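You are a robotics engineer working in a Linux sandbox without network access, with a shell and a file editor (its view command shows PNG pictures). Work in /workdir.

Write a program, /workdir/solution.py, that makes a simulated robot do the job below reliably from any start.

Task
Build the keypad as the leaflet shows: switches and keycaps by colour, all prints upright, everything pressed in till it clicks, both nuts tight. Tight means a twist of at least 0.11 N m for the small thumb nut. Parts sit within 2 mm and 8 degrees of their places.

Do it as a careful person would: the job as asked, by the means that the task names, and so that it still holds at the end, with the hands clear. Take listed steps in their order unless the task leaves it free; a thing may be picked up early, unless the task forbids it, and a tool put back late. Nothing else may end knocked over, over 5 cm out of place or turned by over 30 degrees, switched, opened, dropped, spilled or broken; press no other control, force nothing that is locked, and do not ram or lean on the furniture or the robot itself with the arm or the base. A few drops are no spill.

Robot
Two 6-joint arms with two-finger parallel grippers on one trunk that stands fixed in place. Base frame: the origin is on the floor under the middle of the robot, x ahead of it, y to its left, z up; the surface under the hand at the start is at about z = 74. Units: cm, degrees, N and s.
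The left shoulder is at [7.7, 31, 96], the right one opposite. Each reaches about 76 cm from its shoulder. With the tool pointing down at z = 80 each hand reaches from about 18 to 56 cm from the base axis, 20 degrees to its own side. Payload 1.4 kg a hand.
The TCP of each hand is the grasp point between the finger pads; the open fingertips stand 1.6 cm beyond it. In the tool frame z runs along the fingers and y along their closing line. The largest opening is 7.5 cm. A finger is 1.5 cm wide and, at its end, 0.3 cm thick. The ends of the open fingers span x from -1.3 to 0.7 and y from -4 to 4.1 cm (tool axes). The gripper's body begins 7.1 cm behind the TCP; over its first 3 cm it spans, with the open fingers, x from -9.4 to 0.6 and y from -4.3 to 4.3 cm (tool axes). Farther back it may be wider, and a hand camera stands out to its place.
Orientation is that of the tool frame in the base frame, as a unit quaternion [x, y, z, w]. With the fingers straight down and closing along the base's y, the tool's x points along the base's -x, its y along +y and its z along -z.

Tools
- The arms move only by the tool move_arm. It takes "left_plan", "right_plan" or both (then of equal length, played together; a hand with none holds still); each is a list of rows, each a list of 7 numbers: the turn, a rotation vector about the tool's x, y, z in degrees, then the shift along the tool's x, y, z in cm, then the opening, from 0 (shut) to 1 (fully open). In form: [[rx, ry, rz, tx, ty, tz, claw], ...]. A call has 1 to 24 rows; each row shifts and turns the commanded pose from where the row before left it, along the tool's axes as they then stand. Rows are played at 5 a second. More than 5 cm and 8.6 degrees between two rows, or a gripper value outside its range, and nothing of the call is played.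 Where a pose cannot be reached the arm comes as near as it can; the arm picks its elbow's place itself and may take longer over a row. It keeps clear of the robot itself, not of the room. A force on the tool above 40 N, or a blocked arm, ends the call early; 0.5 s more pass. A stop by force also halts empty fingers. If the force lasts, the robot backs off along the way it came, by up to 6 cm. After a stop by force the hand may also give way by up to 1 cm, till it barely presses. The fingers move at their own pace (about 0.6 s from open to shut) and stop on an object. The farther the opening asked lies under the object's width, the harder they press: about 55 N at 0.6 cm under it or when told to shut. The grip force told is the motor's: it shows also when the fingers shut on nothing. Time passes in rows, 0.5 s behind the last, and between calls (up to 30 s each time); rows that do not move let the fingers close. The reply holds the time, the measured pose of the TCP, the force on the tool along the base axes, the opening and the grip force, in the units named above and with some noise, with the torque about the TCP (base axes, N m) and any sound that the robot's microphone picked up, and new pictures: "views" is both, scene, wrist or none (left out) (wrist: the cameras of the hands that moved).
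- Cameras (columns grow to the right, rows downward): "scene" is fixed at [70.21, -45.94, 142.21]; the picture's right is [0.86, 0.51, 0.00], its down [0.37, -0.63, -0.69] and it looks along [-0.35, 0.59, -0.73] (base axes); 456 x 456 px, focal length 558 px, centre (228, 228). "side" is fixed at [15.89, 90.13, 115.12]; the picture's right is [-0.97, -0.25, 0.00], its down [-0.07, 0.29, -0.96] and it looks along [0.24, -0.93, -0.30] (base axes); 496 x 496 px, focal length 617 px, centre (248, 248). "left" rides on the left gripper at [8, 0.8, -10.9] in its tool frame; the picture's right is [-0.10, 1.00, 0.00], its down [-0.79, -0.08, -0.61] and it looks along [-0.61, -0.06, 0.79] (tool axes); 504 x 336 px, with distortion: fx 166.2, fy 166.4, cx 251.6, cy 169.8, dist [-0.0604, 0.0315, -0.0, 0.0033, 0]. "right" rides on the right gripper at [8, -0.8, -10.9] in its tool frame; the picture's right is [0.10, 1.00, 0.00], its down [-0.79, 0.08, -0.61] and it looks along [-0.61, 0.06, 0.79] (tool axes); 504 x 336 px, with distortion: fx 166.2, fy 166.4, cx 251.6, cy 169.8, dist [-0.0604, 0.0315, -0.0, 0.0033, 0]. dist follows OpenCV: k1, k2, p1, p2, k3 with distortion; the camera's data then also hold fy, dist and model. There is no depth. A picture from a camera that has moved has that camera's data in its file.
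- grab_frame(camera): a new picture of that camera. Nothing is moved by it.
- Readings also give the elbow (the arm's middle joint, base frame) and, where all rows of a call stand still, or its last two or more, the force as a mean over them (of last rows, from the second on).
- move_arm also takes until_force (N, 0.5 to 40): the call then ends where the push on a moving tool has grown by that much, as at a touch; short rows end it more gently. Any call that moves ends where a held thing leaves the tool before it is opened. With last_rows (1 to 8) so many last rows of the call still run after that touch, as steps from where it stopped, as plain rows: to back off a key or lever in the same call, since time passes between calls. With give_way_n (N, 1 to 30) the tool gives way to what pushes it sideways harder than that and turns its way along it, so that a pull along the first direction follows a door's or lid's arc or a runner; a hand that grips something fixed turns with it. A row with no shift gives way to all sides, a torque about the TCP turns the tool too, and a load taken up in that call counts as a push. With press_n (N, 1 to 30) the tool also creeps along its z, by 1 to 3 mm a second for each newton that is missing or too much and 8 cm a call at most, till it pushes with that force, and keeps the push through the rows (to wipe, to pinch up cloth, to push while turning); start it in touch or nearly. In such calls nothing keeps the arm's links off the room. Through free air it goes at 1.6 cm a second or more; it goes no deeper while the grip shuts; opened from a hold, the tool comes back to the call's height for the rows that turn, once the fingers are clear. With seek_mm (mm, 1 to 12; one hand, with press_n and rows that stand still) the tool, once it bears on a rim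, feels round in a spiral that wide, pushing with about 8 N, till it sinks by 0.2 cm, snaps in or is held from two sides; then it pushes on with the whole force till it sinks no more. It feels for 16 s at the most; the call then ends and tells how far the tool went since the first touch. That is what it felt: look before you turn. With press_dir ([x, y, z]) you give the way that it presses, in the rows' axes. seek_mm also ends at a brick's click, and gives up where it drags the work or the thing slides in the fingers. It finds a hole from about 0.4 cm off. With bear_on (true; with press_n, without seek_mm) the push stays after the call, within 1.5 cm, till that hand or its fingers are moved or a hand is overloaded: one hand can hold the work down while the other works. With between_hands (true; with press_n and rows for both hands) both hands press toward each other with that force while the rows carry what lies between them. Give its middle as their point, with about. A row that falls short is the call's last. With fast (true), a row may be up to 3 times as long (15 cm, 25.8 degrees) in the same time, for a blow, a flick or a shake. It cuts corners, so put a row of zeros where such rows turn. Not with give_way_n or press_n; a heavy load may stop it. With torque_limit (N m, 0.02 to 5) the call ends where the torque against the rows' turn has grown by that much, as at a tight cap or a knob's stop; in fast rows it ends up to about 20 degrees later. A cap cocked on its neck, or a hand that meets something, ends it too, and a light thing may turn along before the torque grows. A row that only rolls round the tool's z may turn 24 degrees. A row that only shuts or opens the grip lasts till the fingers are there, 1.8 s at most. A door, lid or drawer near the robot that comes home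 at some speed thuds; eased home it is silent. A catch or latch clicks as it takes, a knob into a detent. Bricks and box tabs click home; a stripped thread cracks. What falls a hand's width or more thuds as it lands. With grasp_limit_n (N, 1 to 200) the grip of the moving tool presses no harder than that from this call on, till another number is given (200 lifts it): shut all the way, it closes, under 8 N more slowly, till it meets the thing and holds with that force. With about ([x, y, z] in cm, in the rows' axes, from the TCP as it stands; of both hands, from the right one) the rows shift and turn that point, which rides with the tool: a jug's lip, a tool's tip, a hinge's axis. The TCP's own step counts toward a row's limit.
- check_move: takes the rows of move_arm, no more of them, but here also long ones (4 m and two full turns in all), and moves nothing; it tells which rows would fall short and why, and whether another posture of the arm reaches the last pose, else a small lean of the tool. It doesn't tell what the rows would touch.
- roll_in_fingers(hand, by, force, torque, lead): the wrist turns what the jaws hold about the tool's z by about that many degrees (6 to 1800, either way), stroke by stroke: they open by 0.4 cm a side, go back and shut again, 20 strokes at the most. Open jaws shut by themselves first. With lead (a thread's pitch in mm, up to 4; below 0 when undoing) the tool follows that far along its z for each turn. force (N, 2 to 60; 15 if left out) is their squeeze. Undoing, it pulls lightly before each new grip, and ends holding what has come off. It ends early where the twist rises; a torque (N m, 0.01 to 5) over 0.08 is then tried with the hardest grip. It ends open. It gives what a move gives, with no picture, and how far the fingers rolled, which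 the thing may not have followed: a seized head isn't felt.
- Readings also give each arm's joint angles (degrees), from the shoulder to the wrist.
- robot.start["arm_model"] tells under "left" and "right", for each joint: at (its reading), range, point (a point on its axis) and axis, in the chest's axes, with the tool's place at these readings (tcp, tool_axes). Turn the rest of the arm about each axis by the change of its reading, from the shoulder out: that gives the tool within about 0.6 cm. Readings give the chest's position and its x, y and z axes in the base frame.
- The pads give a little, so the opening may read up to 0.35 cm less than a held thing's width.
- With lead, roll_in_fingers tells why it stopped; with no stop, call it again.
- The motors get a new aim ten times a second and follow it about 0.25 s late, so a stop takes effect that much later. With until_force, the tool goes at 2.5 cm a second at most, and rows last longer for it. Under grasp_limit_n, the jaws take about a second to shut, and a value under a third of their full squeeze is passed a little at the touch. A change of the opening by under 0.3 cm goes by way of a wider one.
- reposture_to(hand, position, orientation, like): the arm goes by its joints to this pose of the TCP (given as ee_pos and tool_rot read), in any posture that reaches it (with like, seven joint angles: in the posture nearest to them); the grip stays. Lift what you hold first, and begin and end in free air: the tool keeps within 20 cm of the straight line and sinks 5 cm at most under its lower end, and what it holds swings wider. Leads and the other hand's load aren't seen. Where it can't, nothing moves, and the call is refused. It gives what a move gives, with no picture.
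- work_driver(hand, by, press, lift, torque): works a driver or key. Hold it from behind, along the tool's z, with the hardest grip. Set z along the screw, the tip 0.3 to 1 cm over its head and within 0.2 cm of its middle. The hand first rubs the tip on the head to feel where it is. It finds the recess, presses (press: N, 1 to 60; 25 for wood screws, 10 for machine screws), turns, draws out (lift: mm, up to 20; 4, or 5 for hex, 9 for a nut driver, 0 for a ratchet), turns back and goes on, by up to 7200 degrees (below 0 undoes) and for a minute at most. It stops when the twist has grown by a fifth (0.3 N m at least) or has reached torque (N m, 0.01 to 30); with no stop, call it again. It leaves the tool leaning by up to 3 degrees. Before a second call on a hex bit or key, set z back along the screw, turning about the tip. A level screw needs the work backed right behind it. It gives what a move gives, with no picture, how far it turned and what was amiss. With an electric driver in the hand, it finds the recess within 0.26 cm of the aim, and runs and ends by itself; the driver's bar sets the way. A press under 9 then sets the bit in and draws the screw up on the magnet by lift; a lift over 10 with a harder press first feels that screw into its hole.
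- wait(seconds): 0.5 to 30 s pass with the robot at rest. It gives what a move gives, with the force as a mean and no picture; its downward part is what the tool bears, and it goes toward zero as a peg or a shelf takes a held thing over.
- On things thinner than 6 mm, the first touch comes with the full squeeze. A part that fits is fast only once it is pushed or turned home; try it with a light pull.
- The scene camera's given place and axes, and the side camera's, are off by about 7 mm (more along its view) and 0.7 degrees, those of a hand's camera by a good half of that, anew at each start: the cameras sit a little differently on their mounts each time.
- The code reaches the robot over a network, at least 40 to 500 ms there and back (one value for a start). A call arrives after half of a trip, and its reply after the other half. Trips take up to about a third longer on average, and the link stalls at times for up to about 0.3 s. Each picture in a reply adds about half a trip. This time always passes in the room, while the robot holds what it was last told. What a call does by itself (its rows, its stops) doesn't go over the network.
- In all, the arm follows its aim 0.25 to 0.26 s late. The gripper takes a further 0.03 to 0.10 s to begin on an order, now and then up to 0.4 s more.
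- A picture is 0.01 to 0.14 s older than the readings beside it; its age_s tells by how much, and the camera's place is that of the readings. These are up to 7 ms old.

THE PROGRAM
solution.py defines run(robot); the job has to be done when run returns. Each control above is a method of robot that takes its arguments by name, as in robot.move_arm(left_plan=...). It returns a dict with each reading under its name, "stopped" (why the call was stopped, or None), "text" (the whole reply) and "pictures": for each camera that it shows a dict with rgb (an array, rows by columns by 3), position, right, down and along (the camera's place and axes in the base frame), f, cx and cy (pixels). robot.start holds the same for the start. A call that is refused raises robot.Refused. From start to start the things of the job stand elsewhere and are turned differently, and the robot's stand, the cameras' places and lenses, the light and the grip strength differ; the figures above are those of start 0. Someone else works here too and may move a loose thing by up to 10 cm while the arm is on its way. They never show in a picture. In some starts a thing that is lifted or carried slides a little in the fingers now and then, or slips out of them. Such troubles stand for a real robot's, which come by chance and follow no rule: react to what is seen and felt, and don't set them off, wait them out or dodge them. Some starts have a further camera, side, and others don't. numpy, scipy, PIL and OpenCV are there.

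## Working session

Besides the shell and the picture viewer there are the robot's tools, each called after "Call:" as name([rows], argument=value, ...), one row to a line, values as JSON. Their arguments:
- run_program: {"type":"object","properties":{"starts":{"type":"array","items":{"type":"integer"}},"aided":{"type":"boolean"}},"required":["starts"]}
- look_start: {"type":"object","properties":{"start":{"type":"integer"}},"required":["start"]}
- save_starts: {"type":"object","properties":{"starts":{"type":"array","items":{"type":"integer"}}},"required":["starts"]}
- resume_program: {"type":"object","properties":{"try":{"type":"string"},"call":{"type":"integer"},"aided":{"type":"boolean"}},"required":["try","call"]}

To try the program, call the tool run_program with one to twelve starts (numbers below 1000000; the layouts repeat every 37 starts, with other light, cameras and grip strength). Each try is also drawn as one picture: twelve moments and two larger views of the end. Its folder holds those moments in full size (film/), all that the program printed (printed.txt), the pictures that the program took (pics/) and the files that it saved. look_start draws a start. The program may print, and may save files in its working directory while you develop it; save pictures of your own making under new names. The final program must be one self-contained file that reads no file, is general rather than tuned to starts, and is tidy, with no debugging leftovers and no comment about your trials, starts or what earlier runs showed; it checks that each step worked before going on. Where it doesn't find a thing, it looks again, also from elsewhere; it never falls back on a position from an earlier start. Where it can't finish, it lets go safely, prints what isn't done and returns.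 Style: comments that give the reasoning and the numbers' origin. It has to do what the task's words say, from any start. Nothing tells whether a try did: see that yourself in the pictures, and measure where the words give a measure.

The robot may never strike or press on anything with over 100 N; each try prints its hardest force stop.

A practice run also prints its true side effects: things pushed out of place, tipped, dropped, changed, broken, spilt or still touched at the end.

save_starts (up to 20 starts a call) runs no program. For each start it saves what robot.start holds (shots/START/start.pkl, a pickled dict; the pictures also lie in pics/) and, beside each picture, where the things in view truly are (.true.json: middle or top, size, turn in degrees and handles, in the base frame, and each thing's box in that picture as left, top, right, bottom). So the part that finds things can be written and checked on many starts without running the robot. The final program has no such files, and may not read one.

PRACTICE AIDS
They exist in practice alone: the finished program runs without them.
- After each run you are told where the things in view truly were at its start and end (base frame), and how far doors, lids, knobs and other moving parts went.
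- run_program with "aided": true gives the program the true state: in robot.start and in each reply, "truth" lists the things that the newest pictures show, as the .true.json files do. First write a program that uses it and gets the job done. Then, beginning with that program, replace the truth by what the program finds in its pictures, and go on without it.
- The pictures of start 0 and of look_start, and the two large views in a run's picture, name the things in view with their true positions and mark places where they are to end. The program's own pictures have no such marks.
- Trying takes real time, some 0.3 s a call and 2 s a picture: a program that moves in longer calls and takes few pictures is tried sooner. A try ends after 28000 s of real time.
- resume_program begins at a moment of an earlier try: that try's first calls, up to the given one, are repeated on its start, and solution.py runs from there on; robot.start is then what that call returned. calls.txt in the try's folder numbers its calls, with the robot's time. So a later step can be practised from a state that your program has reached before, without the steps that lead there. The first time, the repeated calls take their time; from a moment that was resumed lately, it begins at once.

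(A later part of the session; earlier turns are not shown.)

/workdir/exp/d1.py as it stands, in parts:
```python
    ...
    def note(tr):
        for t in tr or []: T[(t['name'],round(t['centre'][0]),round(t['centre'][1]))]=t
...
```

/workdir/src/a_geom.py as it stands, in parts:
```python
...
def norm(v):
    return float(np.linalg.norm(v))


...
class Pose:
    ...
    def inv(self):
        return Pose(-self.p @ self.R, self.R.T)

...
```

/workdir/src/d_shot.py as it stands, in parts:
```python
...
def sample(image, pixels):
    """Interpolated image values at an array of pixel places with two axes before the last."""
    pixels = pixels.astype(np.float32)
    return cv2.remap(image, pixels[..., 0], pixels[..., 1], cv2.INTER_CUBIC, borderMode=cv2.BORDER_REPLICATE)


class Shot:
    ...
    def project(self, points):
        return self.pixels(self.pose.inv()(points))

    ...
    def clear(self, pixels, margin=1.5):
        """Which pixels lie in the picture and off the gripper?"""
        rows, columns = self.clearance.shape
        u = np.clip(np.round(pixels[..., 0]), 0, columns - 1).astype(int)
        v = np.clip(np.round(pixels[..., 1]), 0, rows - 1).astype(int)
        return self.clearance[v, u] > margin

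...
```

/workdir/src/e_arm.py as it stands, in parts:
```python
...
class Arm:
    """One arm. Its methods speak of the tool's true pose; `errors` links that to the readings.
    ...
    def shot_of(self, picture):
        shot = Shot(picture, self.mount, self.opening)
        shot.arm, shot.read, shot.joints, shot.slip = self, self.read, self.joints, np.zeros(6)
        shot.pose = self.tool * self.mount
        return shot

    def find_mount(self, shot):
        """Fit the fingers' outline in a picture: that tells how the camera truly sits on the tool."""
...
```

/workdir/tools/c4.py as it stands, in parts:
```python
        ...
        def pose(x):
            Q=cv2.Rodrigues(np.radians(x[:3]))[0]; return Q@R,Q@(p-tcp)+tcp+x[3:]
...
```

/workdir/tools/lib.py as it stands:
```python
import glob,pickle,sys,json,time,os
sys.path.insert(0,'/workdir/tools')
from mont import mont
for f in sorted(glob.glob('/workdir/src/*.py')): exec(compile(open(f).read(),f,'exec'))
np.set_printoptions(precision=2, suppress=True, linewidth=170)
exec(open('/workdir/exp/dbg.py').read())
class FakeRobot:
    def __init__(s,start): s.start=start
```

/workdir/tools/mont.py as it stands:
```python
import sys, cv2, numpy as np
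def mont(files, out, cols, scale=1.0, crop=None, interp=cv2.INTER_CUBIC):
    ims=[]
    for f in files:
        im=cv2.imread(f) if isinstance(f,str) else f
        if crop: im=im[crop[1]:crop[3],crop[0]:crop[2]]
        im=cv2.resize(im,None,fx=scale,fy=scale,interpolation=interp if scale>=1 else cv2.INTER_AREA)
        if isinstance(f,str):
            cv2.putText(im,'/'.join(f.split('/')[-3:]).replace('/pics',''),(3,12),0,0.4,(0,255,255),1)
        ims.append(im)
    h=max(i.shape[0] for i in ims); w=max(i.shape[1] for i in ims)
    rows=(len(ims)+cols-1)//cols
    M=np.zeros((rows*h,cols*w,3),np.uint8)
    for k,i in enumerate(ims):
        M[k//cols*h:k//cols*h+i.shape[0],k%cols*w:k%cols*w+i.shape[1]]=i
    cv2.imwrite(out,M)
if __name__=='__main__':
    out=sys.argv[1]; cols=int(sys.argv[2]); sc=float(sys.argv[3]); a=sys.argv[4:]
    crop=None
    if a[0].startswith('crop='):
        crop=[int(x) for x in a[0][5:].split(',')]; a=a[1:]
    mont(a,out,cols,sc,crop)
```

Call:
run_program(starts=[37,38,39,40,41,42,43,44,46,47,48,49], aided=true)

```text
start 37: the program ran to its end; ended at 296 s after 111 calls; force stops 0; side effects: none; picture: runs/019_start37/film.png
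truly, at the start (base frame, cm): keypad base middle [35.6, 3.5, 75.7], turned -77.0 degrees; keypad circuit board middle [23.5, 17.3, 76.2], turned 78.0 degrees; switch plate middle [23.2, -5.3, 75.4], turned -102.0 degrees; small thumb nut middle [50.5, 12.2, 74.5], turned -76.0 degrees; black knob middle [50.2, 3.3, 74.7], turned -159.0 degrees; small thumb nut middle [47.2, -12.4, 74.5], turned -85.0 degrees; black knob middle [53.5, -3.5, 74.7], turned 149.0 degrees; blue display module middle [51.1, -17.5, 74.6], turned -109.0 degrees; purple controller module middle [44.6, -3.9, 74.8], turned 80.0 degrees; blue key switch middle [33.4, 24.7, 74.8], turned -91.0 degrees; blue keycap middle [48.8, -4.4, 74.5], turned -114.0 degrees; green key switch middle [39.0, 21.1, 74.8], turned 74.0 degrees; green keycap middle [40.4, -9.4, 74.5], turned -111.0 degrees; yellow key switch middle [53.9, 17.5, 74.8], turned -115.0 degrees; yellow keycap middle [32.1, -14.7, 74.5], turned -105.0 degrees; orange key switch middle [43.0, 11.8, 74.8], turned -71.0 degrees
truly, at the end (base frame, cm): keypad base middle [35.6, 3.5, 75.7], turned -77.0 degrees; keypad circuit board middle [23.5, 17.3, 76.2], turned 78.0 degrees; switch plate middle [23.2, -5.3, 75.4], turned -102.0 degrees; small thumb nut middle [50.5, 12.2, 74.5], turned -76.0 degrees; black knob middle [50.2, 3.3, 74.7], turned -159.0 degrees; small thumb nut middle [47.2, -12.4, 74.5], turned -85.0 degrees; black knob middle [53.5, -3.5, 74.7], turned 149.0 degrees; blue display module middle [51.1, -17.5, 74.6], turned -109.0 degrees; purple controller module middle [44.6, -3.9, 74.8], turned 80.0 degrees; blue key switch middle [33.4, 24.7, 74.8], turned -91.0 degrees; blue keycap middle [48.8, -4.4, 74.5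], turned -114.0 degrees; green key switch middle [39.0, 21.1, 74.8], turned 74.0 degrees; green keycap middle [40.4, -9.4, 74.5], turned -111.0 degrees; yellow key switch middle [53.9, 17.5, 74.8], turned -115.0 degrees; yellow keycap middle [32.1, -14.7, 74.5], turned -105.0 degrees; orange key switch middle [43.0, 11.8, 74.8], turned -71.0 degrees

start 38: the program ran to its end; ended at 67 s after 55 calls; force stops 0; side effects: none; picture: runs/019_start38/film.png
truly, at the start (base frame, cm): keypad base middle [46.0, 2.8, 75.7], turned -90.0 degrees; keypad circuit board middle [30.7, 16.8, 76.2], turned -95.0 degrees; switch plate middle [36.2, -10.7, 75.3], turned -77.0 degrees; small thumb nut middle [54.3, 16.1, 74.5], turned -113.0 degrees; black knob middle [59.0, 16.4, 74.7], turned 95.0 degrees; small thumb nut middle [63.4, -16.4, 74.5], turned -14.0 degrees; black knob middle [58.1, 10.7, 74.7], turned -128.0 degrees; blue display module middle [56.7, -1.5, 74.6], turned 135.0 degrees; purple controller module middle [58.4, 5.0, 74.8], turned -4.0 degrees; blue key switch middle [57.9, 20.8, 74.8], turned -60.0 degrees; blue keycap middle [51.5, 2.8, 74.5], turned -22.0 degrees; green key switch middle [40.2, 8.1, 74.8], turned -171.0 degrees; green keycap middle [44.3, -10.6, 74.5], turned 12.0 degrees; yellow key switch middle [51.9, 19.8, 74.8], turned 141.0 degrees; yellow keycap middle [38.0, -9.6, 74.5], turned 108.0 degrees; orange key switch middle [39.5, 19.7, 74.8], turned -141.0 degrees
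truly, at the end (base frame, cm): keypad base middle [46.0, 2.8, 75.7], turned -90.0 degrees; keypad circuit board middle [30.7, 16.8, 76.2], turned -95.0 degrees; switch plate middle [36.2, -10.7, 75.3], turned -77.0 degrees; small thumb nut middle [54.3, 16.1, 74.5], turned -113.0 degrees; black knob middle [59.0, 16.4, 74.7], turned 95.0 degrees; small thumb nut middle [63.4, -16.4, 74.5], turned -14.0 degrees; black knob middle [58.1, 10.7, 74.7], turned -128.0 degrees; blue display module middle [56.7, -1.5, 74.6], turned 135.0 degrees; purple controller module middle [58.4, 5.0, 74.8], turned -4.0 degrees; blue key switch middle [57.9, 20.8, 74.8], turned -60.0 degrees; blue keycap middle [51.5, 2.8, 74.5], turned -22.0 degrees; green key switch middle [40.2, 8.1, 74.8], turned -171.0 degrees; green keycap middle [44.3, -10.6, 74.5], turned 12.0 degrees; yellow key switch middle [51.9, 19.8, 74.8], turned 141.0 degrees; yellow keycap middle [38.0, -9.6, 74.5], turned 108.0 degrees; orange key switch middle [39.5, 19.7, 74.8], turned -141.0 degrees

start 39: the program ran to its end; ended at 55 s after 55 calls; force stops 0; side effects: none; picture: runs/019_start39/film.png
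truly, at the start (base frame, cm): keypad base middle [35.3, 6.0, 75.7], turned -90.0 degrees; keypad circuit board middle [19.6, 17.1, 76.2], turned -89.0 degrees; switch plate middle [43.7, 16.3, 74.2], turned -94.0 degrees; small thumb nut middle [50.9, 26.7, 74.5], turned 78.0 degrees; black knob middle [53.9, 18.7, 74.7], turned -100.0 degrees; small thumb nut middle [52.6, -2.1, 74.5], turned -26.0 degrees; black knob middle [50.0, -13.5, 74.7], turned 55.0 degrees; blue display module middle [42.9, -0.9, 74.6], turned -70.0 degrees; purple controller module middle [54.3, 5.2, 74.8], turned 126.0 degrees; blue key switch middle [36.7, 24.8, 74.8], turned -91.0 degrees; blue keycap middle [47.6, -4.6, 74.5], turned 133.0 degrees; green key switch middle [27.7, 15.8, 74.8], turned 6.0 degrees; green keycap middle [43.3, 4.4, 74.5], turned -109.0 degrees; yellow key switch middle [35.5, 28.8, 74.8], turned -73.0 degrees; yellow keycap middle [29.2, -4.1, 74.5], turned 91.0 degrees; orange key switch middle [28.8, 9.0, 74.8], turned 168.0 degrees
truly, at the end (base frame, cm): keypad base middle [35.3, 6.0, 75.7], turned -90.0 degrees; keypad circuit board middle [19.6, 17.1, 76.2], turned -89.0 degrees; switch plate middle [43.7, 16.3, 74.2], turned -94.0 degrees; small thumb nut middle [50.9, 26.7, 74.5], turned 78.0 degrees; black knob middle [53.9, 18.7, 74.7], turned -100.0 degrees; small thumb nut middle [52.6, -2.1, 74.5], turned -26.0 degrees; black knob middle [50.0, -13.5, 74.7], turned 55.0 degrees; blue display module middle [42.9, -0.9, 74.6], turned -70.0 degrees; purple controller module middle [54.3, 5.2, 74.8], turned 126.0 degrees; blue key switch middle [36.7, 24.8, 74.8], turned -91.0 degrees; blue keycap middle [47.6, -4.6, 74.5], turned 133.0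 degrees; green key switch middle [27.7, 15.8, 74.8], turned 6.0 degrees; green keycap middle [43.3, 4.4, 74.5], turned -109.0 degrees; yellow key switch middle [35.5, 28.8, 74.8], turned -73.0 degrees; yellow keycap middle [27.7, 0.3, 74.5], turned 100.0 degrees; orange key switch middle [28.8, 9.0, 74.8], turned 168.0 degrees

start 40: the program ran to its end; ended at 69 s after 58 calls; force stops 0; side effects: none; picture: runs/019_start40/film.png
truly, at the start (base frame, cm): keypad base middle [36.0, -7.2, 75.7], turned -90.0 degrees; keypad circuit board middle [22.5, -8.4, 76.2], turned 77.0 degrees; switch plate middle [34.5, -22.6, 75.2], turned -166.0 degrees; small thumb nut middle [50.1, 5.7, 74.5], turned -74.0 degrees; black knob middle [42.8, -1.2, 74.7], turned -151.0 degrees; small thumb nut middle [64.8, -27.2, 74.5], turned 117.0 degrees; black knob middle [43.4, -8.4, 74.7], turned -8.0 degrees; blue display module middle [29.9, -11.1, 74.6], turned -87.0 degrees; purple controller module middle [52.0, -14.0, 74.8], turned -48.0 degrees; blue key switch middle [33.6, 14.2, 74.8], turned -89.0 degrees; blue keycap middle [43.9, -17.2, 74.5], turned -88.0 degrees; green key switch middle [29.9, -4.8, 74.8], turned -158.0 degrees; green keycap middle [48.7, -20.5, 74.5], turned -79.0 degrees; yellow key switch middle [51.9, -0.9, 74.8], turned -127.0 degrees; yellow keycap middle [32.6, -22.0, 74.5], turned -98.0 degrees; orange key switch middle [37.2, 7.9, 74.8], turned -57.0 degrees
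truly, at the end (base frame, cm): keypad base middle [36.0, -7.2, 75.7], turned -90.0 degrees; keypad circuit board middle [22.5, -8.4, 76.2], turned 77.0 degrees; switch plate middle [34.5, -22.6, 75.2], turned -166.0 degrees; small thumb nut middle [50.1, 5.7, 74.5], turned -74.0 degrees; black knob middle [42.8, -1.2, 74.7], turned -151.0 degrees; small thumb nut middle [64.8, -27.2, 74.5], turned 117.0 degrees; black knob middle [43.4, -8.4, 74.7], turned -8.0 degrees; blue display module middle [29.9, -11.1, 74.6], turned -87.0 degrees; purple controller module middle [52.0, -14.0, 74.8], turned -48.0 degrees; blue key switch middle [33.6, 14.2, 74.8], turned -89.0 degrees; blue keycap middle [43.9, -17.2, 74.5], turned -88.0 degrees; green key switch middle [29.9, -4.8, 74.8], turned -158.0 degrees; green keycap middle [48.7, -20.5, 74.5], turned -79.0 degrees; yellow key switch middle [51.9, -0.9, 74.8], turned -127.0 degrees; orange key switch middle [37.2, 7.9, 74.8], turned -57.0 degrees; orange keycap middle [46.5, -29.8, 74.5], turned -134.0 degrees

start 41: the program ran to its end; ended at 55 s after 55 calls; force stops 0; side effects: none; picture: runs/019_start41/film.png
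truly, at the start (base frame, cm): keypad base middle [41.6, 3.8, 75.7], turned -87.0 degrees; keypad circuit board middle [57.4, 1.6, 76.0], turned 87.0 degrees; switch plate middle [24.7, -10.6, 75.3], turned -91.0 degrees; small thumb nut middle [50.8, 10.9, 74.5], turned -19.0 degrees; black knob middle [61.4, 18.8, 74.7], turned -22.0 degrees; small thumb nut middle [59.7, -14.8, 74.5], turned -49.0 degrees; black knob middle [61.2, 0.6, 74.7], turned -165.0 degrees; blue display module middle [50.4, 0.3, 74.6], turned -96.0 degrees; purple controller module middle [55.0, 5.7, 74.8], turned -177.0 degrees; blue key switch middle [35.9, 25.4, 74.8], turned 163.0 degrees; blue keycap middle [47.6, 6.3, 74.5], turned 114.0 degrees; green key switch middle [34.8, 16.1, 74.8], turned -128.0 degrees; green keycap middle [41.9, -12.1, 74.5], turned -65.0 degrees; yellow key switch middle [49.0, 22.3, 74.8], turned -115.0 degrees; yellow keycap middle [33.5, 3.5, 74.5], turned -87.0 degrees; orange key switch middle [35.6, 12.4, 74.8], turned 171.0 degrees
truly, at the end (base frame, cm): keypad base middle [41.6, 3.8, 75.7], turned -87.0 degrees; keypad circuit board middle [57.4, 1.6, 76.0], turned 87.0 degrees; switch plate middle [24.7, -10.6, 75.3], turned -91.0 degrees; small thumb nut middle [50.8, 10.9, 74.5], turned -19.0 degrees; black knob middle [61.4, 18.8, 74.7], turned -22.0 degrees; small thumb nut middle [59.7, -14.8, 74.5], turned -49.0 degrees; black knob middle [61.2, 0.6, 74.7], turned -165.0 degrees; blue display module middle [50.4, 0.3, 74.6], turned -96.0 degrees; purple controller module middle [55.0, 5.7, 74.8], turned -177.0 degrees; blue key switch middle [35.9, 25.4, 74.8], turned 163.0 degrees; blue keycap middle [47.6, 6.3, 74.5], turned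 114.0 degrees; green key switch middle [34.8, 16.1, 74.8], turned -128.0 degrees; green keycap middle [41.9, -12.1, 74.5], turned -65.0 degrees; yellow key switch middle [49.0, 22.3, 74.8], turned -115.0 degrees; yellow keycap middle [33.5, 3.5, 74.5], turned -87.0 degrees; orange key switch middle [35.6, 12.4, 74.8], turned 171.0 degrees

start 42: the program ran to its end; ended at 56 s after 55 calls; force stops 0; side effects: none; picture: runs/019_start42/film.png
truly, at the start (base frame, cm): keypad base middle [52.1, 9.0, 75.7], turned -91.0 degrees; keypad circuit board middle [38.9, 16.5, 76.2], turned -77.0 degrees; switch plate middle [40.9, -8.5, 75.3], turned -178.0 degrees; small thumb nut middle [58.6, 19.6, 74.5], turned 0.0 degrees; black knob middle [46.3, 6.7, 74.7], turned -105.0 degrees; small thumb nut middle [66.1, -11.1, 74.5], turned -99.0 degrees; black knob middle [37.3, -15.5, 74.7], turned -11.0 degrees; blue display module middle [67.4, 22.6, 74.6], turned -56.0 degrees; purple controller module middle [33.6, 28.8, 74.8], turned -21.0 degrees; blue key switch middle [46.4, 14.3, 74.8], turned 129.0 degrees; blue keycap middle [58.9, -0.9, 74.5], turned 65.0 degrees; green key switch middle [47.5, 24.9, 74.8], turned -77.0 degrees; green keycap middle [51.8, -4.6, 74.5], turned 2.0 degrees; yellow key switch middle [62.9, 20.3, 74.8], turned -24.0 degrees; yellow keycap middle [47.0, -2.8, 74.5], turned -169.0 degrees; orange key switch middle [51.6, 24.6, 74.8], turned -69.0 degrees
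truly, at the end (base frame, cm): keypad base middle [52.1, 9.0, 75.7], turned -91.0 degrees; keypad circuit board middle [38.9, 16.5, 76.2], turned -77.0 degrees; switch plate middle [40.9, -8.4, 75.3], turned -178.0 degrees; small thumb nut middle [58.6, 19.6, 74.5], turned 0.0 degrees; black knob middle [46.3, 6.7, 74.7], turned -105.0 degrees; small thumb nut middle [66.1, -11.1, 74.5], turned -99.0 degrees; black knob middle [37.3, -15.5, 74.7], turned -11.0 degrees; blue display module middle [67.4, 22.6, 74.6], turned -56.0 degrees; purple controller module middle [33.6, 28.8, 74.8], turned -21.0 degrees; blue key switch middle [46.4, 14.3, 74.8], turned 129.0 degrees; blue keycap middle [58.9, -0.9, 74.5], turned 65.0 degrees; green key switch middle [47.5, 24.9, 74.8], turned -77.0 degrees; green keycap middle [51.8, -4.6, 74.5], turned 2.0 degrees; yellow key switch middle [62.9, 20.3, 74.8], turned -24.0 degrees; yellow keycap middle [47.0, -2.8, 74.5], turned -169.0 degrees; orange key switch middle [51.6, 24.6, 74.8], turned -69.0 degrees

start 43: the program ran to its end; ended at 57 s after 55 calls; force stops 0; side effects: none; picture: runs/019_start43/film.png
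truly, at the start (base frame, cm): keypad base middle [46.5, -8.2, 75.7], turned -93.0 degrees; keypad circuit board middle [30.4, 3.8, 76.2], turned -82.0 degrees; switch plate middle [57.0, -14.8, 74.2], turned -102.0 degrees; small thumb nut middle [55.5, 6.4, 74.5], turned 151.0 degrees; black knob middle [59.4, 7.6, 74.7], turned -158.0 degrees; small thumb nut middle [54.4, -26.2, 74.5], turned 27.0 degrees; black knob middle [45.4, 3.9, 74.7], turned 113.0 degrees; blue display module middle [61.1, -28.1, 74.6], turned -10.0 degrees; purple controller module middle [55.2, 1.6, 74.8], turned -30.0 degrees; blue key switch middle [48.2, 11.9, 74.8], turned 10.0 degrees; blue keycap middle [62.7, -15.4, 74.5], turned -100.0 degrees; green key switch middle [37.4, -1.4, 74.8], turned 173.0 degrees; green keycap middle [40.2, -11.3, 74.5], turned -109.0 degrees; yellow key switch middle [58.5, 11.5, 74.8], turned -78.0 degrees; yellow keycap middle [46.9, -21.3, 74.5], turned -106.0 degrees; orange key switch middle [40.4, 2.2, 74.8], turned -78.0 degrees
truly, at the end (base frame, cm): keypad base middle [46.5, -8.2, 75.7], turned -93.0 degrees; keypad circuit board middle [30.4, 3.8, 76.2], turned -82.0 degrees; switch plate middle [57.0, -14.8, 74.2], turned -102.0 degrees; small thumb nut middle [55.5, 6.4, 74.5], turned 151.0 degrees; black knob middle [59.4, 7.6, 74.7], turned -158.0 degrees; small thumb nut middle [54.4, -26.2, 74.5], turned 27.0 degrees; black knob middle [45.4, 3.9, 74.7], turned 113.0 degrees; blue display module middle [61.1, -28.1, 74.6], turned -10.0 degrees; purple controller module middle [55.2, 1.6, 74.8], turned -30.0 degrees; blue key switch middle [48.2, 11.9, 74.8], turned 10.0 degrees; blue keycap middle [62.7, -15.4, 74.5],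 turned -100.0 degrees; green key switch middle [37.4, -1.4, 74.8], turned 173.0 degrees; green keycap middle [40.2, -11.3, 74.5], turned -109.0 degrees; yellow key switch middle [58.5, 11.5, 74.8], turned -78.0 degrees; yellow keycap middle [46.9, -21.3, 74.5], turned -106.0 degrees; orange key switch middle [40.4, 2.2, 74.8], turned -78.0 degrees

start 44: the program ran to its end; ended at 54 s after 55 calls; force stops 0; side effects: none; picture: runs/019_start44/film.png
truly, at the start (base frame, cm): keypad base middle [52.2, 10.1, 75.7], turned 176.0 degrees; keypad circuit board middle [30.9, 19.1, 76.2], turned -66.0 degrees; switch plate middle [53.1, -8.6, 75.3], turned 141.0 degrees; small thumb nut middle [62.1, 25.6, 74.5], turned 144.0 degrees; black knob middle [52.5, 1.9, 74.7], turned 50.0 degrees; small thumb nut middle [51.9, -6.6, 74.6], turned 71.0 degrees; black knob middle [59.6, 17.7, 74.7], turned 128.0 degrees; blue display module middle [47.0, -14.3, 74.6], turned 179.0 degrees; purple controller module middle [33.4, 28.0, 74.8], turned -162.0 degrees; blue key switch middle [43.4, 28.3, 74.8], turned -89.0 degrees; blue keycap middle [39.2, -0.7, 74.5], turned -5.0 degrees; green key switch middle [38.5, 18.0, 74.8], turned -108.0 degrees; green keycap middle [46.6, -4.1, 74.5], turned -71.0 degrees; yellow key switch middle [63.8, 18.7, 74.8], turned -49.0 degrees; yellow keycap middle [46.7, 2.3, 74.5], turned -69.0 degrees; orange key switch middle [43.2, 22.3, 74.8], turned -68.0 degrees
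truly, at the end (base frame, cm): keypad base middle [52.2, 10.1, 75.7], turned 176.0 degrees; keypad circuit board middle [30.9, 19.1, 76.2], turned -66.0 degrees; switch plate middle [53.1, -8.6, 75.3], turned 141.0 degrees; small thumb nut middle [62.1, 25.6, 74.5], turned 144.0 degrees; black knob middle [52.5, 1.9, 74.7], turned 50.0 degrees; small thumb nut middle [51.9, -6.6, 74.6], turned 71.0 degrees; black knob middle [59.6, 17.7, 74.7], turned 128.0 degrees; blue display module middle [47.0, -14.3, 74.6], turned 179.0 degrees; purple controller module middle [33.4, 28.0, 74.8], turned -162.0 degrees; blue key switch middle [43.4, 28.3, 74.8], turned -89.0 degrees; blue keycap middle [39.2, -0.7, 74.5], turned -5.0 degrees; green key switch middle [38.5, 18.0, 74.8], turned -108.0 degrees; green keycap middle [46.6, -4.1, 74.5], turned -71.0 degrees; yellow key switch middle [63.8, 18.7, 74.8], turned -49.0 degrees; yellow keycap middle [46.7, 2.3, 74.5], turned -69.0 degrees; orange key switch middle [43.2, 22.3, 74.8], turned -68.0 degrees

start 46: the program ran to its end; ended at 67 s after 55 calls; force stops 0; side effects: none; picture: runs/019_start46/film.png
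truly, at the start (base frame, cm): keypad base middle [46.0, 7.8, 75.7], turned -90.0 degrees; keypad circuit board middle [32.4, 16.5, 76.2], turned 92.0 degrees; switch plate middle [44.3, -9.6, 75.2], turned 153.0 degrees; small thumb nut middle [61.5, 13.1, 74.5], turned 90.0 degrees; black knob middle [52.4, 10.6, 74.7], turned -155.0 degrees; small thumb nut middle [62.0, -6.6, 74.5], turned -4.0 degrees; black knob middle [62.3, 26.9, 74.7], turned -77.0 degrees; blue display module middle [57.5, 20.9, 74.6], turned -174.0 degrees; purple controller module middle [59.6, 8.0, 74.8], turned -19.0 degrees; blue key switch middle [45.8, 30.2, 74.8], turned -49.0 degrees; blue keycap middle [54.1, 2.9, 74.5], turned -100.0 degrees; green key switch middle [40.7, 22.4, 74.8], turned -97.0 degrees; green keycap middle [52.2, -7.7, 74.5], turned -88.0 degrees; yellow key switch middle [56.2, 26.5, 74.8], turned -57.0 degrees; yellow keycap middle [56.3, -5.7, 74.5], turned 64.0 degrees; orange key switch middle [53.7, 15.1, 74.8], turned 120.0 degrees
truly, at the end (base frame, cm): keypad base middle [46.0, 7.8, 75.7], turned -90.0 degrees; keypad circuit board middle [32.4, 16.5, 76.2], turned 92.0 degrees; switch plate middle [44.3, -9.6, 75.2], turned 153.0 degrees; small thumb nut middle [61.5, 13.1, 74.5], turned 90.0 degrees; black knob middle [52.4, 10.6, 74.7], turned -155.0 degrees; small thumb nut middle [62.0, -6.6, 74.5], turned -4.0 degrees; black knob middle [62.3, 26.9, 74.7], turned -77.0 degrees; blue display module middle [57.5, 20.9, 74.6], turned -174.0 degrees; purple controller module middle [59.6, 8.0, 74.8], turned -19.0 degrees; blue key switch middle [45.8, 30.2, 74.8], turned -49.0 degrees; blue keycap middle [54.1, 2.9, 74.5], turned -100.0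 degrees; green key switch middle [40.7, 22.4, 74.8], turned -97.0 degrees; green keycap middle [52.2, -7.7, 74.5], turned -88.0 degrees; yellow key switch middle [56.2, 26.5, 74.8], turned -57.0 degrees; yellow keycap middle [56.3, -5.7, 74.5], turned 64.0 degrees; orange key switch middle [53.7, 15.1, 74.8], turned 120.0 degrees

start 47: the program ran to its end; ended at 65 s after 55 calls; force stops 0; side effects: none; picture: runs/019_start47/film.png
truly, at the start (base frame, cm): keypad base middle [47.1, 8.7, 75.7], turned -90.0 degrees; keypad circuit board middle [30.0, 22.9, 76.1], turned -88.0 degrees; switch plate middle [32.3, -4.0, 75.4], turned -89.0 degrees; small thumb nut middle [59.9, 26.0, 74.5], turned -100.0 degrees; black knob middle [57.1, 29.9, 74.7], turned -1.0 degrees; small thumb nut middle [55.2, -2.7, 74.5], turned -63.0 degrees; black knob middle [56.6, 8.9, 74.7], turned 93.0 degrees; blue display module middle [39.9, 25.1, 74.6], turned -91.0 degrees; purple controller module middle [62.3, 11.2, 74.8], turned -57.0 degrees; blue key switch middle [57.7, 21.0, 74.8], turned -166.0 degrees; blue keycap middle [40.0, 3.1, 74.5], turned -69.0 degrees; green key switch middle [41.1, 16.7, 74.8], turned 26.0 degrees; green keycap middle [60.8, 1.9, 74.5], turned -42.0 degrees; yellow key switch middle [44.6, 28.9, 74.8], turned -13.0 degrees; yellow keycap middle [44.2, -4.7, 74.5], turned 111.0 degrees; orange key switch middle [48.8, 20.4, 74.8], turned -85.0 degrees
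truly, at the end (base frame, cm): keypad base middle [47.1, 8.7, 75.7], turned -90.0 degrees; keypad circuit board middle [30.0, 22.9, 76.1], turned -88.0 degrees; switch plate middle [32.3, -4.0, 75.4], turned -89.0 degrees; small thumb nut middle [59.9, 26.0, 74.5], turned -100.0 degrees; black knob middle [57.1, 29.9, 74.7], turned -1.0 degrees; small thumb nut middle [55.2, -2.7, 74.5], turned -63.0 degrees; black knob middle [56.6, 8.9, 74.7], turned 93.0 degrees; blue display module middle [39.9, 25.1, 74.6], turned -91.0 degrees; purple controller module middle [62.3, 11.2, 74.8], turned -57.0 degrees; blue key switch middle [57.7, 21.0, 74.8], turned -166.0 degrees; blue keycap middle [40.0, 3.1, 74.5], turned -69.0 degrees; green key switch middle [41.1, 16.7, 74.8], turned 26.0 degrees; green keycap middle [60.8, 1.9, 74.5], turned -42.0 degrees; yellow key switch middle [44.6, 28.9, 74.8], turned -13.0 degrees; yellow keycap middle [44.2, -4.7, 74.5], turned 111.0 degrees; orange key switch middle [48.8, 20.4, 74.8], turned -85.0 degrees

start 48: the program ran to its end; ended at 72 s after 55 calls; force stops 0; side effects: none; picture: runs/019_start48/film.png
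truly, at the start (base frame, cm): keypad base middle [38.3, 9.2, 75.7], turned -74.0 degrees; keypad circuit board middle [26.3, 10.7, 76.3], turned 102.0 degrees; switch plate middle [30.0, -11.3, 75.2], turned -7.0 degrees; small thumb nut middle [59.1, 14.0, 74.5], turned -169.0 degrees; black knob middle [49.1, 23.8, 74.7], turned 171.0 degrees; small thumb nut middle [52.3, -6.3, 74.5], turned 115.0 degrees; black knob middle [51.8, 16.9, 74.7], turned 38.0 degrees; blue display module middle [53.1, 1.9, 74.6], turned -148.0 degrees; purple controller module middle [49.8, 8.2, 74.8], turned -91.0 degrees; blue key switch middle [38.2, 28.8, 74.8], turned -70.0 degrees; blue keycap middle [42.2, -9.2, 74.5], turned -101.0 degrees; green key switch middle [44.0, 24.9, 74.8], turned -101.0 degrees; green keycap middle [48.3, -4.5, 74.5], turned -61.0 degrees; yellow key switch middle [58.3, 24.1, 74.8], turned -151.0 degrees; yellow keycap middle [36.9, -4.9, 74.5], turned -88.0 degrees; orange key switch middle [43.0, 21.4, 74.8], turned -96.0 degrees
truly, at the end (base frame, cm): keypad base middle [38.3, 9.2, 75.7], turned -74.0 degrees; keypad circuit board middle [26.3, 10.7, 76.3], turned 102.0 degrees; switch plate middle [30.0, -11.3, 75.2], turned -7.0 degrees; small thumb nut middle [59.1, 14.0, 74.5], turned -169.0 degrees; black knob middle [49.1, 23.8, 74.7], turned 171.0 degrees; small thumb nut middle [52.3, -6.3, 74.5], turned 115.0 degrees; black knob middle [51.8, 16.9, 74.7], turned 38.0 degrees; blue display module middle [53.1, 1.9, 74.6], turned -148.0 degrees; purple controller module middle [58.5, 9.4, 74.8], turned -89.0 degrees; blue key switch middle [38.2, 28.8, 74.8], turned -70.0 degrees; blue keycap middle [42.2, -9.2, 74.5], turned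 -101.0 degrees; green key switch middle [44.0, 24.9, 74.8], turned -101.0 degrees; green keycap middle [48.3, -4.5, 74.5], turned -61.0 degrees; yellow key switch middle [58.3, 24.1, 74.8], turned -151.0 degrees; yellow keycap middle [36.9, -4.9, 74.5], turned -88.0 degrees; orange key switch middle [43.0, 21.4, 74.8], turned -96.0 degrees

start 49: the program ran to its end; ended at 67 s after 55 calls; force stops 0; side effects: none; picture: runs/019_start49/film.png
truly, at the start (base frame, cm): keypad base middle [45.1, -6.7, 75.7], turned 178.0 degrees; keypad circuit board middle [27.5, 6.9, 76.2], turned -80.0 degrees; switch plate middle [24.4, -11.8, 75.2], turned 91.0 degrees; small thumb nut middle [47.2, 7.8, 74.5], turned -65.0 degrees; black knob middle [37.2, 8.2, 74.7], turned 24.0 degrees; small thumb nut middle [58.9, -18.8, 74.5], turned 135.0 degrees; black knob middle [54.7, -15.1, 74.7], turned -85.0 degrees; blue display module middle [57.5, 4.6, 74.6], turned 97.0 degrees; purple controller module middle [29.5, 19.1, 74.8], turned -173.0 degrees; blue key switch middle [53.9, 10.1, 74.8], turned -45.0 degrees; blue keycap middle [50.3, -17.2, 74.5], turned -88.0 degrees; green key switch middle [38.7, 2.4, 74.8], turned -107.0 degrees; green keycap middle [42.3, -13.1, 74.5], turned -52.0 degrees; yellow key switch middle [41.4, 7.8, 74.8], turned -105.0 degrees; yellow keycap middle [33.5, -11.8, 74.5], turned -11.0 degrees; orange key switch middle [48.3, 14.4, 74.8], turned -108.0 degrees
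truly, at the end (base frame, cm): keypad base middle [45.1, -6.7, 75.7], turned 178.0 degrees; keypad circuit board middle [27.5, 6.9, 76.2], turned -80.0 degrees; switch plate middle [24.4, -11.8, 75.2], turned 91.0 degrees; small thumb nut middle [47.2, 7.8, 74.5], turned -65.0 degrees; black knob middle [37.2, 8.2, 74.7], turned 24.0 degrees; small thumb nut middle [58.9, -18.8, 74.5], turned 135.0 degrees; black knob middle [54.7, -15.1, 74.7], turned -85.0 degrees; blue display module middle [57.5, 4.6, 74.6], turned 97.0 degrees; purple controller module middle [35.8, 23.8, 74.8], turned -169.0 degrees; blue key switch middle [53.9, 10.1, 74.8], turned -45.0 degrees; blue keycap middle [50.3, -17.2, 74.5], turned -88.0 degrees; green key switch middle [38.7, 2.4, 74.8], turned -107.0 degrees; green keycap middle [42.3, -13.1, 74.5], turned -52.0 degrees; yellow key switch middle [41.4, 7.8, 74.8], turned -105.0 degrees; yellow keycap middle [33.5, -11.8, 74.5], turned -11.0 degrees; orange key switch middle [48.3, 14.4, 74.8], turned -108.0 degrees
```

```bash
cd /workdir; cat runs/019_start37/log.txt; for s in 37 38 39 40 41 42 43 44 46 47 48 49; do cat runs/019_start$s/printed.txt | cut -c1-200; done
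python - <<'EOF'
import pickle,glob,json
for s in (37,38,39,40,41,42,43,44,46,47,48,49):
    L,T=pickle.load(open(f'/workdir/runs/019_start{s}/log.pkl','rb')); print(s,len(L),len(T),[t['name'] for t in T][16:])
print(T[1])
for k in range(37):
    st=pickle.load(open(f'/workdir/shots/{k}/start.pkl','rb'))
    f=sorted(glob.glob(f'/workdir/shots/{k}/pics/*scene.true.json'))[0]; T=json.load(open(f)); T=T if isinstance(T,list) else T.get('things',T)
    print(k,[(t['name'].split()[-1],t['foot_top_z'],t['tilt']) for t in T if t['name'].split()[-1] in('board','plate') and not(t['tilt']<2 and 75.1<t['foot_top_z'][0]<75.3)],end='; ')
EOF
```

```text
resync [-0.    0.   -0.   -0.03 -0.04  0.02]
resync [ 0.    0.    0.   -0.04  0.02 -0.16]
row [149.   14.9  49.   14.9 149.    4. ]
resync [ 0.    0.01 -0.   -0.9  -0.13 -0.85]
  off [-0.11  0.74  0.11] [ 0.9  -0.13  0.71]
row [  4.  149.   14.9 149.    4.   14.9]
resync [-0.01  0.   -0.01  0.2   0.7  -0.98]
  off [ 0.74 -0.    0.72] [-0.22  0.7   0.83]
row [ 20.  30. 149.   0.   0.   0.]
resync [-0.   -0.    0.   -0.09  0.04 -0.2 ]
  off [ 0.03 -0.03 -0.26] [0.09 0.04 0.05]
row [ 0.  0.  0. 24. 34. 14.]
resync [ 0.    0.   -0.   -0.8   0.63 -0.85]
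  off [-0.03  0.06  0.17] [0.8  0.62 0.71]
37 21 16 []
38 21 16 []
39 21 17 ['yellow keycap']
40 22 17 ['orange keycap']
41 21 16 []
42 21 16 []
43 21 16 []
44 21 16 []
46 21 16 []
47 21 16 []
48 21 17 ['purple controller module']
49 21 17 ['purple controller module']
{'name': 'keypad circuit board', 'centre': [27.5, 6.9, 76.2], 'size': [16.8, 5.6, 2.1], 'yaw': -80.0, 'tilt': 0, 'foot_top_z': [75.2, 77.3]}
0 []; 1 [('plate', [74.4, 76.3], 4)]; 2 [('plate', [74.0, 74.5], 0)]; 3 [('plate', [74.0, 76.4], 6)]; 4 [('board', [74.0, 78.0], 6), ('plate', [74.5, 76.2], 4)]; 5 [('plate', [74.4, 76.2], 12)]; 6 [('plate', [74.0, 74.5], 0)]; 7 [('plate', [74.0, 76.6], 8)]; 8 []; 9 [('board', [74.5, 77.8], 4), ('plate', [74.0, 76.4], 8)]; 10 [('board', [74.0, 78.2], 8)]; 11 [('board', [74.0, 78.5], 16), ('plate', [74.0, 76.3], 14)]; 12 [('plate', [74.0, 76.4], 18)]; 13 [('plate', [75.1, 75.6], 0)]; 14 [('board', [75.1, 77.2], 0), ('plate', [74.5, 76.4], 5)]; 15 []; 16 [('plate', [74.5, 76.0], 3)]; 17 [('plate', [74.0, 74.5], 0)]; 18 [('plate', [74.4, 76.1], 9)]; 19 [('board', [74.0, 78.0], 19), ('plate', [75.1, 75.8], 1)]; 20 [('board', [74.0, 77.8], 6), ('plate', [74.9, 75.9], 3)]; 21 [('board', [74.0, 78.2], 7), ('plate', [75.1, 75.7], 1)]; 22 [('board', [74.0, 77.7], 18), ('plate', [74.0, 76.3], 6)]; 23 [('plate', [75.1, 75.6], 0)]; 24 [('board', [74.5, 78.0], 4), ('plate', [74.0, 76.2], 8)]; 25 [('board', [74.4, 77.7], 10), ('plate', [74.0, 76.1], 15)]; 26 [('board', [74.0, 78.1], 16)]; 27 []; 28 [('board', [74.5, 77.9], 4), ('plate', [74.9, 75.9], 2)]; 29 []; 30 [('plate', [74.0, 76.7], 7)]; 31 [('plate', [75.1, 75.7], 1)]; 32 []; 33 [('board', [75.1, 77.3], 0), ('plate', [75.1, 75.9], 1)]; 34 [('board', [74.0, 76.1], 0)]; 35 [('plate', [74.0, 75.9], 5)]; 36 [('plate', [74.0, 76.6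], 14)]; 
```

```bash
cd /workdir; python - <<'EOF'
exec(open('/workdir/tools/lib.py').read())
L,T=pickle.load(open('runs/019_start41/log.pkl','rb'))
mont([e['pic']['rgb'][:,:,::-1].copy() for e in L if e['tag']=='survey'][:12],'v/a.png',3,1.0)
EOF
```

```text
(no output)
```

View /workdir/v/a.png

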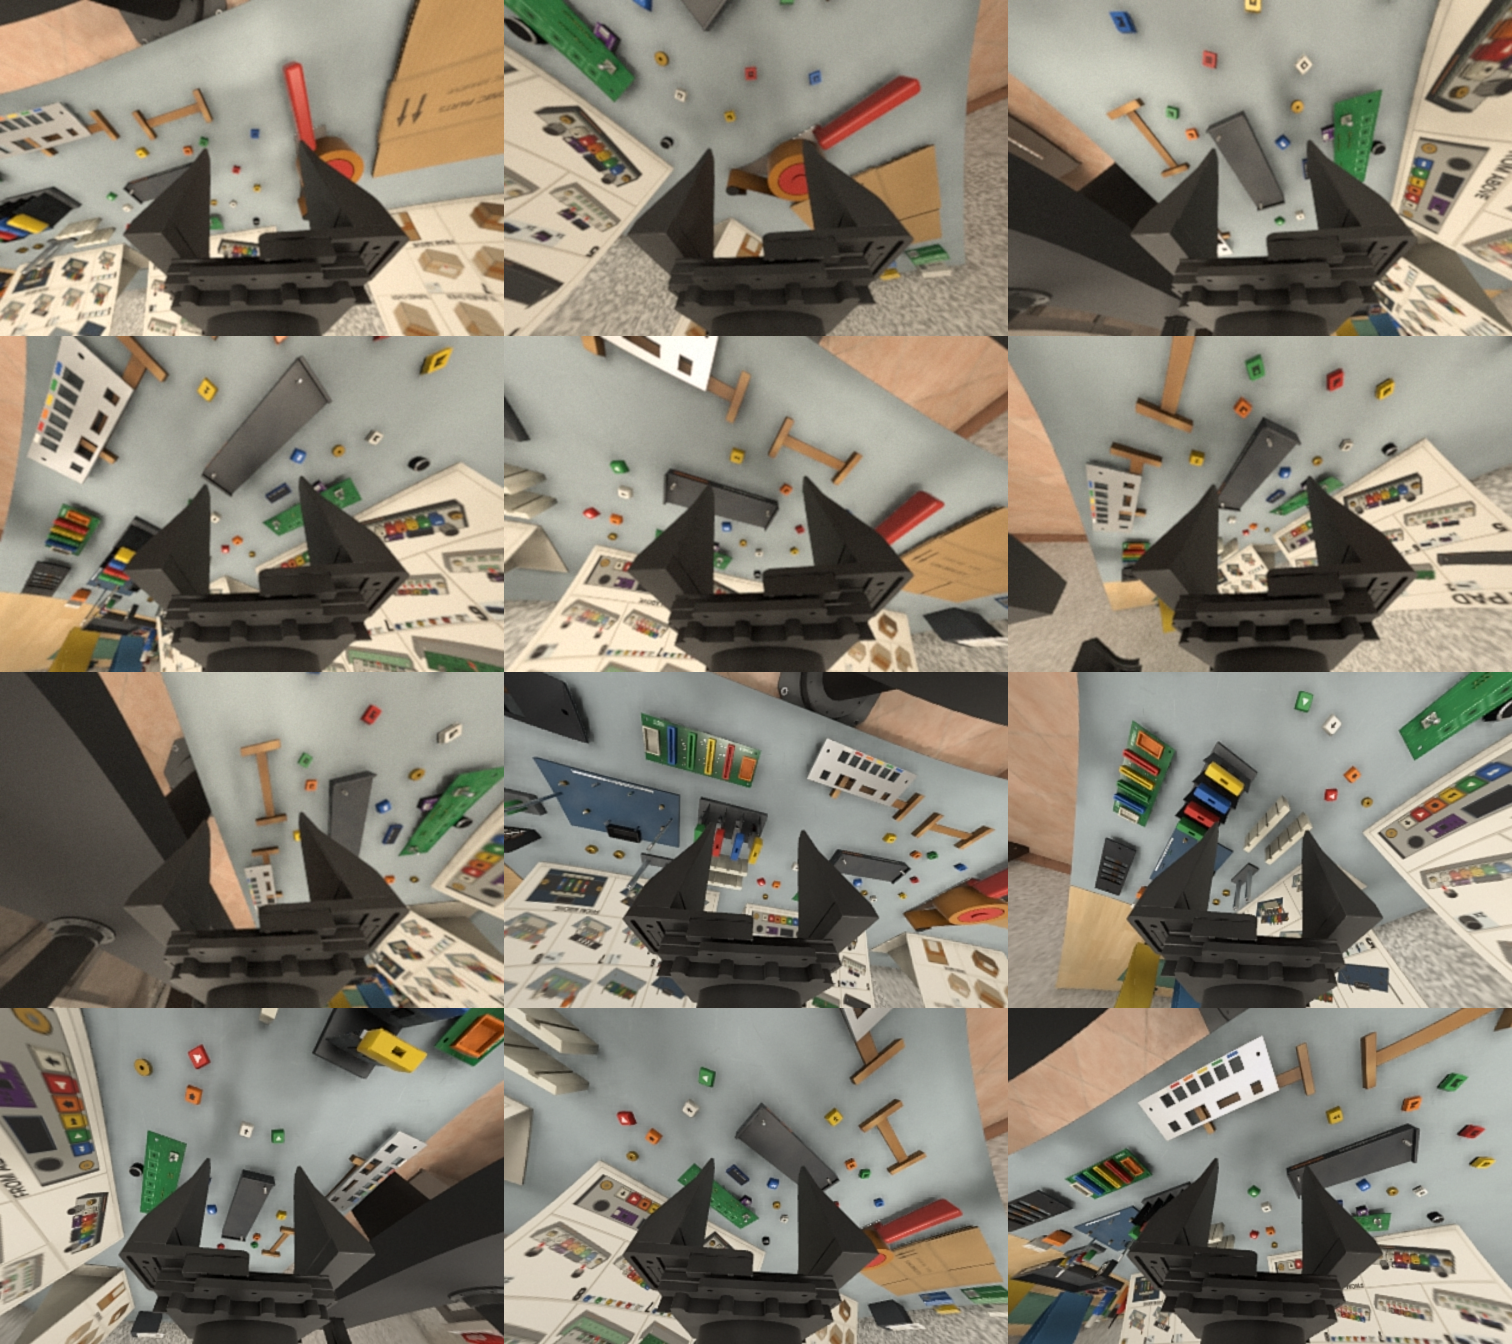

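```bash
cd /workdir; cat > tools/data.py <<'EOF'
exec(open('/workdir/tools/lib.py').read())
STARTS=(37,38,39,40,41,42,43,44,46,47,48,49)
def load(s):
    L,T=pickle.load(open(f'/workdir/runs/019_start{s}/log.pkl','rb')); st=L[0]['rep']; rob=FakeRobot(st)
    arms={n:Arm(rob,n) for n in('left','right')}; shots=[]
    for n,a in arms.items(): a.share=a.find_mount(a.shot_of(st['pictures'][n]))
    for e in L:
        if 'arm' in e:
            a=arms[e['arm']]; a.note(e['rep']); sh=a.shot_of(e['pic']); sh.tag=e['tag']; shots.append(sh)
    return arms,shots,st['truth'],T
EOF
cat > tools/s2.py <<'EOF'
exec(open('/workdir/tools/data.py').read())
ims=[]
for s in STARTS:
    arms,shots,T,_=load(s); out=[]
    for sh in shots[:14]:
        g=np.array([(x,y,74) for x in np.arange(20,58,0.7) for y in np.arange(-25,28,0.7)]); u=sh.project(g); c=sh.pose.inv()(g); ok=sh.clear(u,3)&(c[:,2]>5)
        v=np.log(sample(cv2.blur(sh.rgb,(3,3)),u[ok][None])[0]+5); m=np.median(v,0)
        for r in(0.3,0.2,0.15): m=np.median(v[np.linalg.norm((v-m)-0.7*(v-m).mean(1,keepdims=True),axis=1)<r/2],0)
        out.append(np.exp(m)-5); sh.table=np.exp(m)-5
    out=np.array(out); print(s,[round(a.share,2) for a in arms.values()],out[:7].mean(0).round(),out[:7].std(0).round(),(out[:7,0]/out[:7,2]).std().round(3),out[7:].mean(0).round(),out[7:].std(0).round())
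    for sh in(shots[3],): ims.append(np.clip(sh.rgb/sh.table*120,0,255).astype(np.uint8)[:220,:,::-1].copy())
mont(ims,'v/a.png',3,1.0)
EOF
python tools/s2.py
```

```text
37 [0.91, 0.94] [160. 172. 179.] [ 9. 10. 10.] 0.002 [158. 166. 168.] [5. 5. 5.]
38 [0.94, 0.77] [134. 150. 163.] [8. 9. 9.] 0.002 [134. 150. 162.] [8. 9. 9.]
39 [0.92, 0.92] [133. 148. 149.] [7. 8. 8.] 0.003 [129. 141. 141.] [6. 6. 6.]
40 [0.98, 0.98] [130. 134. 130.] [5. 5. 5.] 0.004 [152. 161. 159.] [6. 7. 7.]
41 [0.92, 0.96] [171. 171. 159.] [10. 10.  9.] 0.004 [155. 160. 155.] [7. 7. 7.]
42 [0.85, 0.81] [131. 138. 142.] [6. 6. 6.] 0.003 [126. 128. 129.] [11. 18. 24.]
43 [0.98, 0.68] [145. 152. 156.] [7. 7. 7.] 0.002 [137. 137. 135.] [7. 7. 7.]
44 [0.92, 0.74] [118. 138. 150.] [ 8.  9. 10.] 0.003 [109. 118. 121.] [7. 8. 8.]
46 [1.0, 0.94] [131. 134. 127.] [12. 13. 12.] 0.008 [165. 171. 169.] [11. 11. 11.]
47 [0.85, 0.81] [115. 121. 124.] [5. 6. 6.] 0.001 [100. 135. 161.] [4. 6. 7.]
48 [0.87, 0.87] [128. 139. 143.] [8. 9. 9.] 0.002 [123. 130. 135.] [6. 6. 6.]
49 [0.92, 0.85] [123. 131. 125.] [12. 12. 12.] 0.004 [154. 162. 156.] [7. 7. 8.]
```

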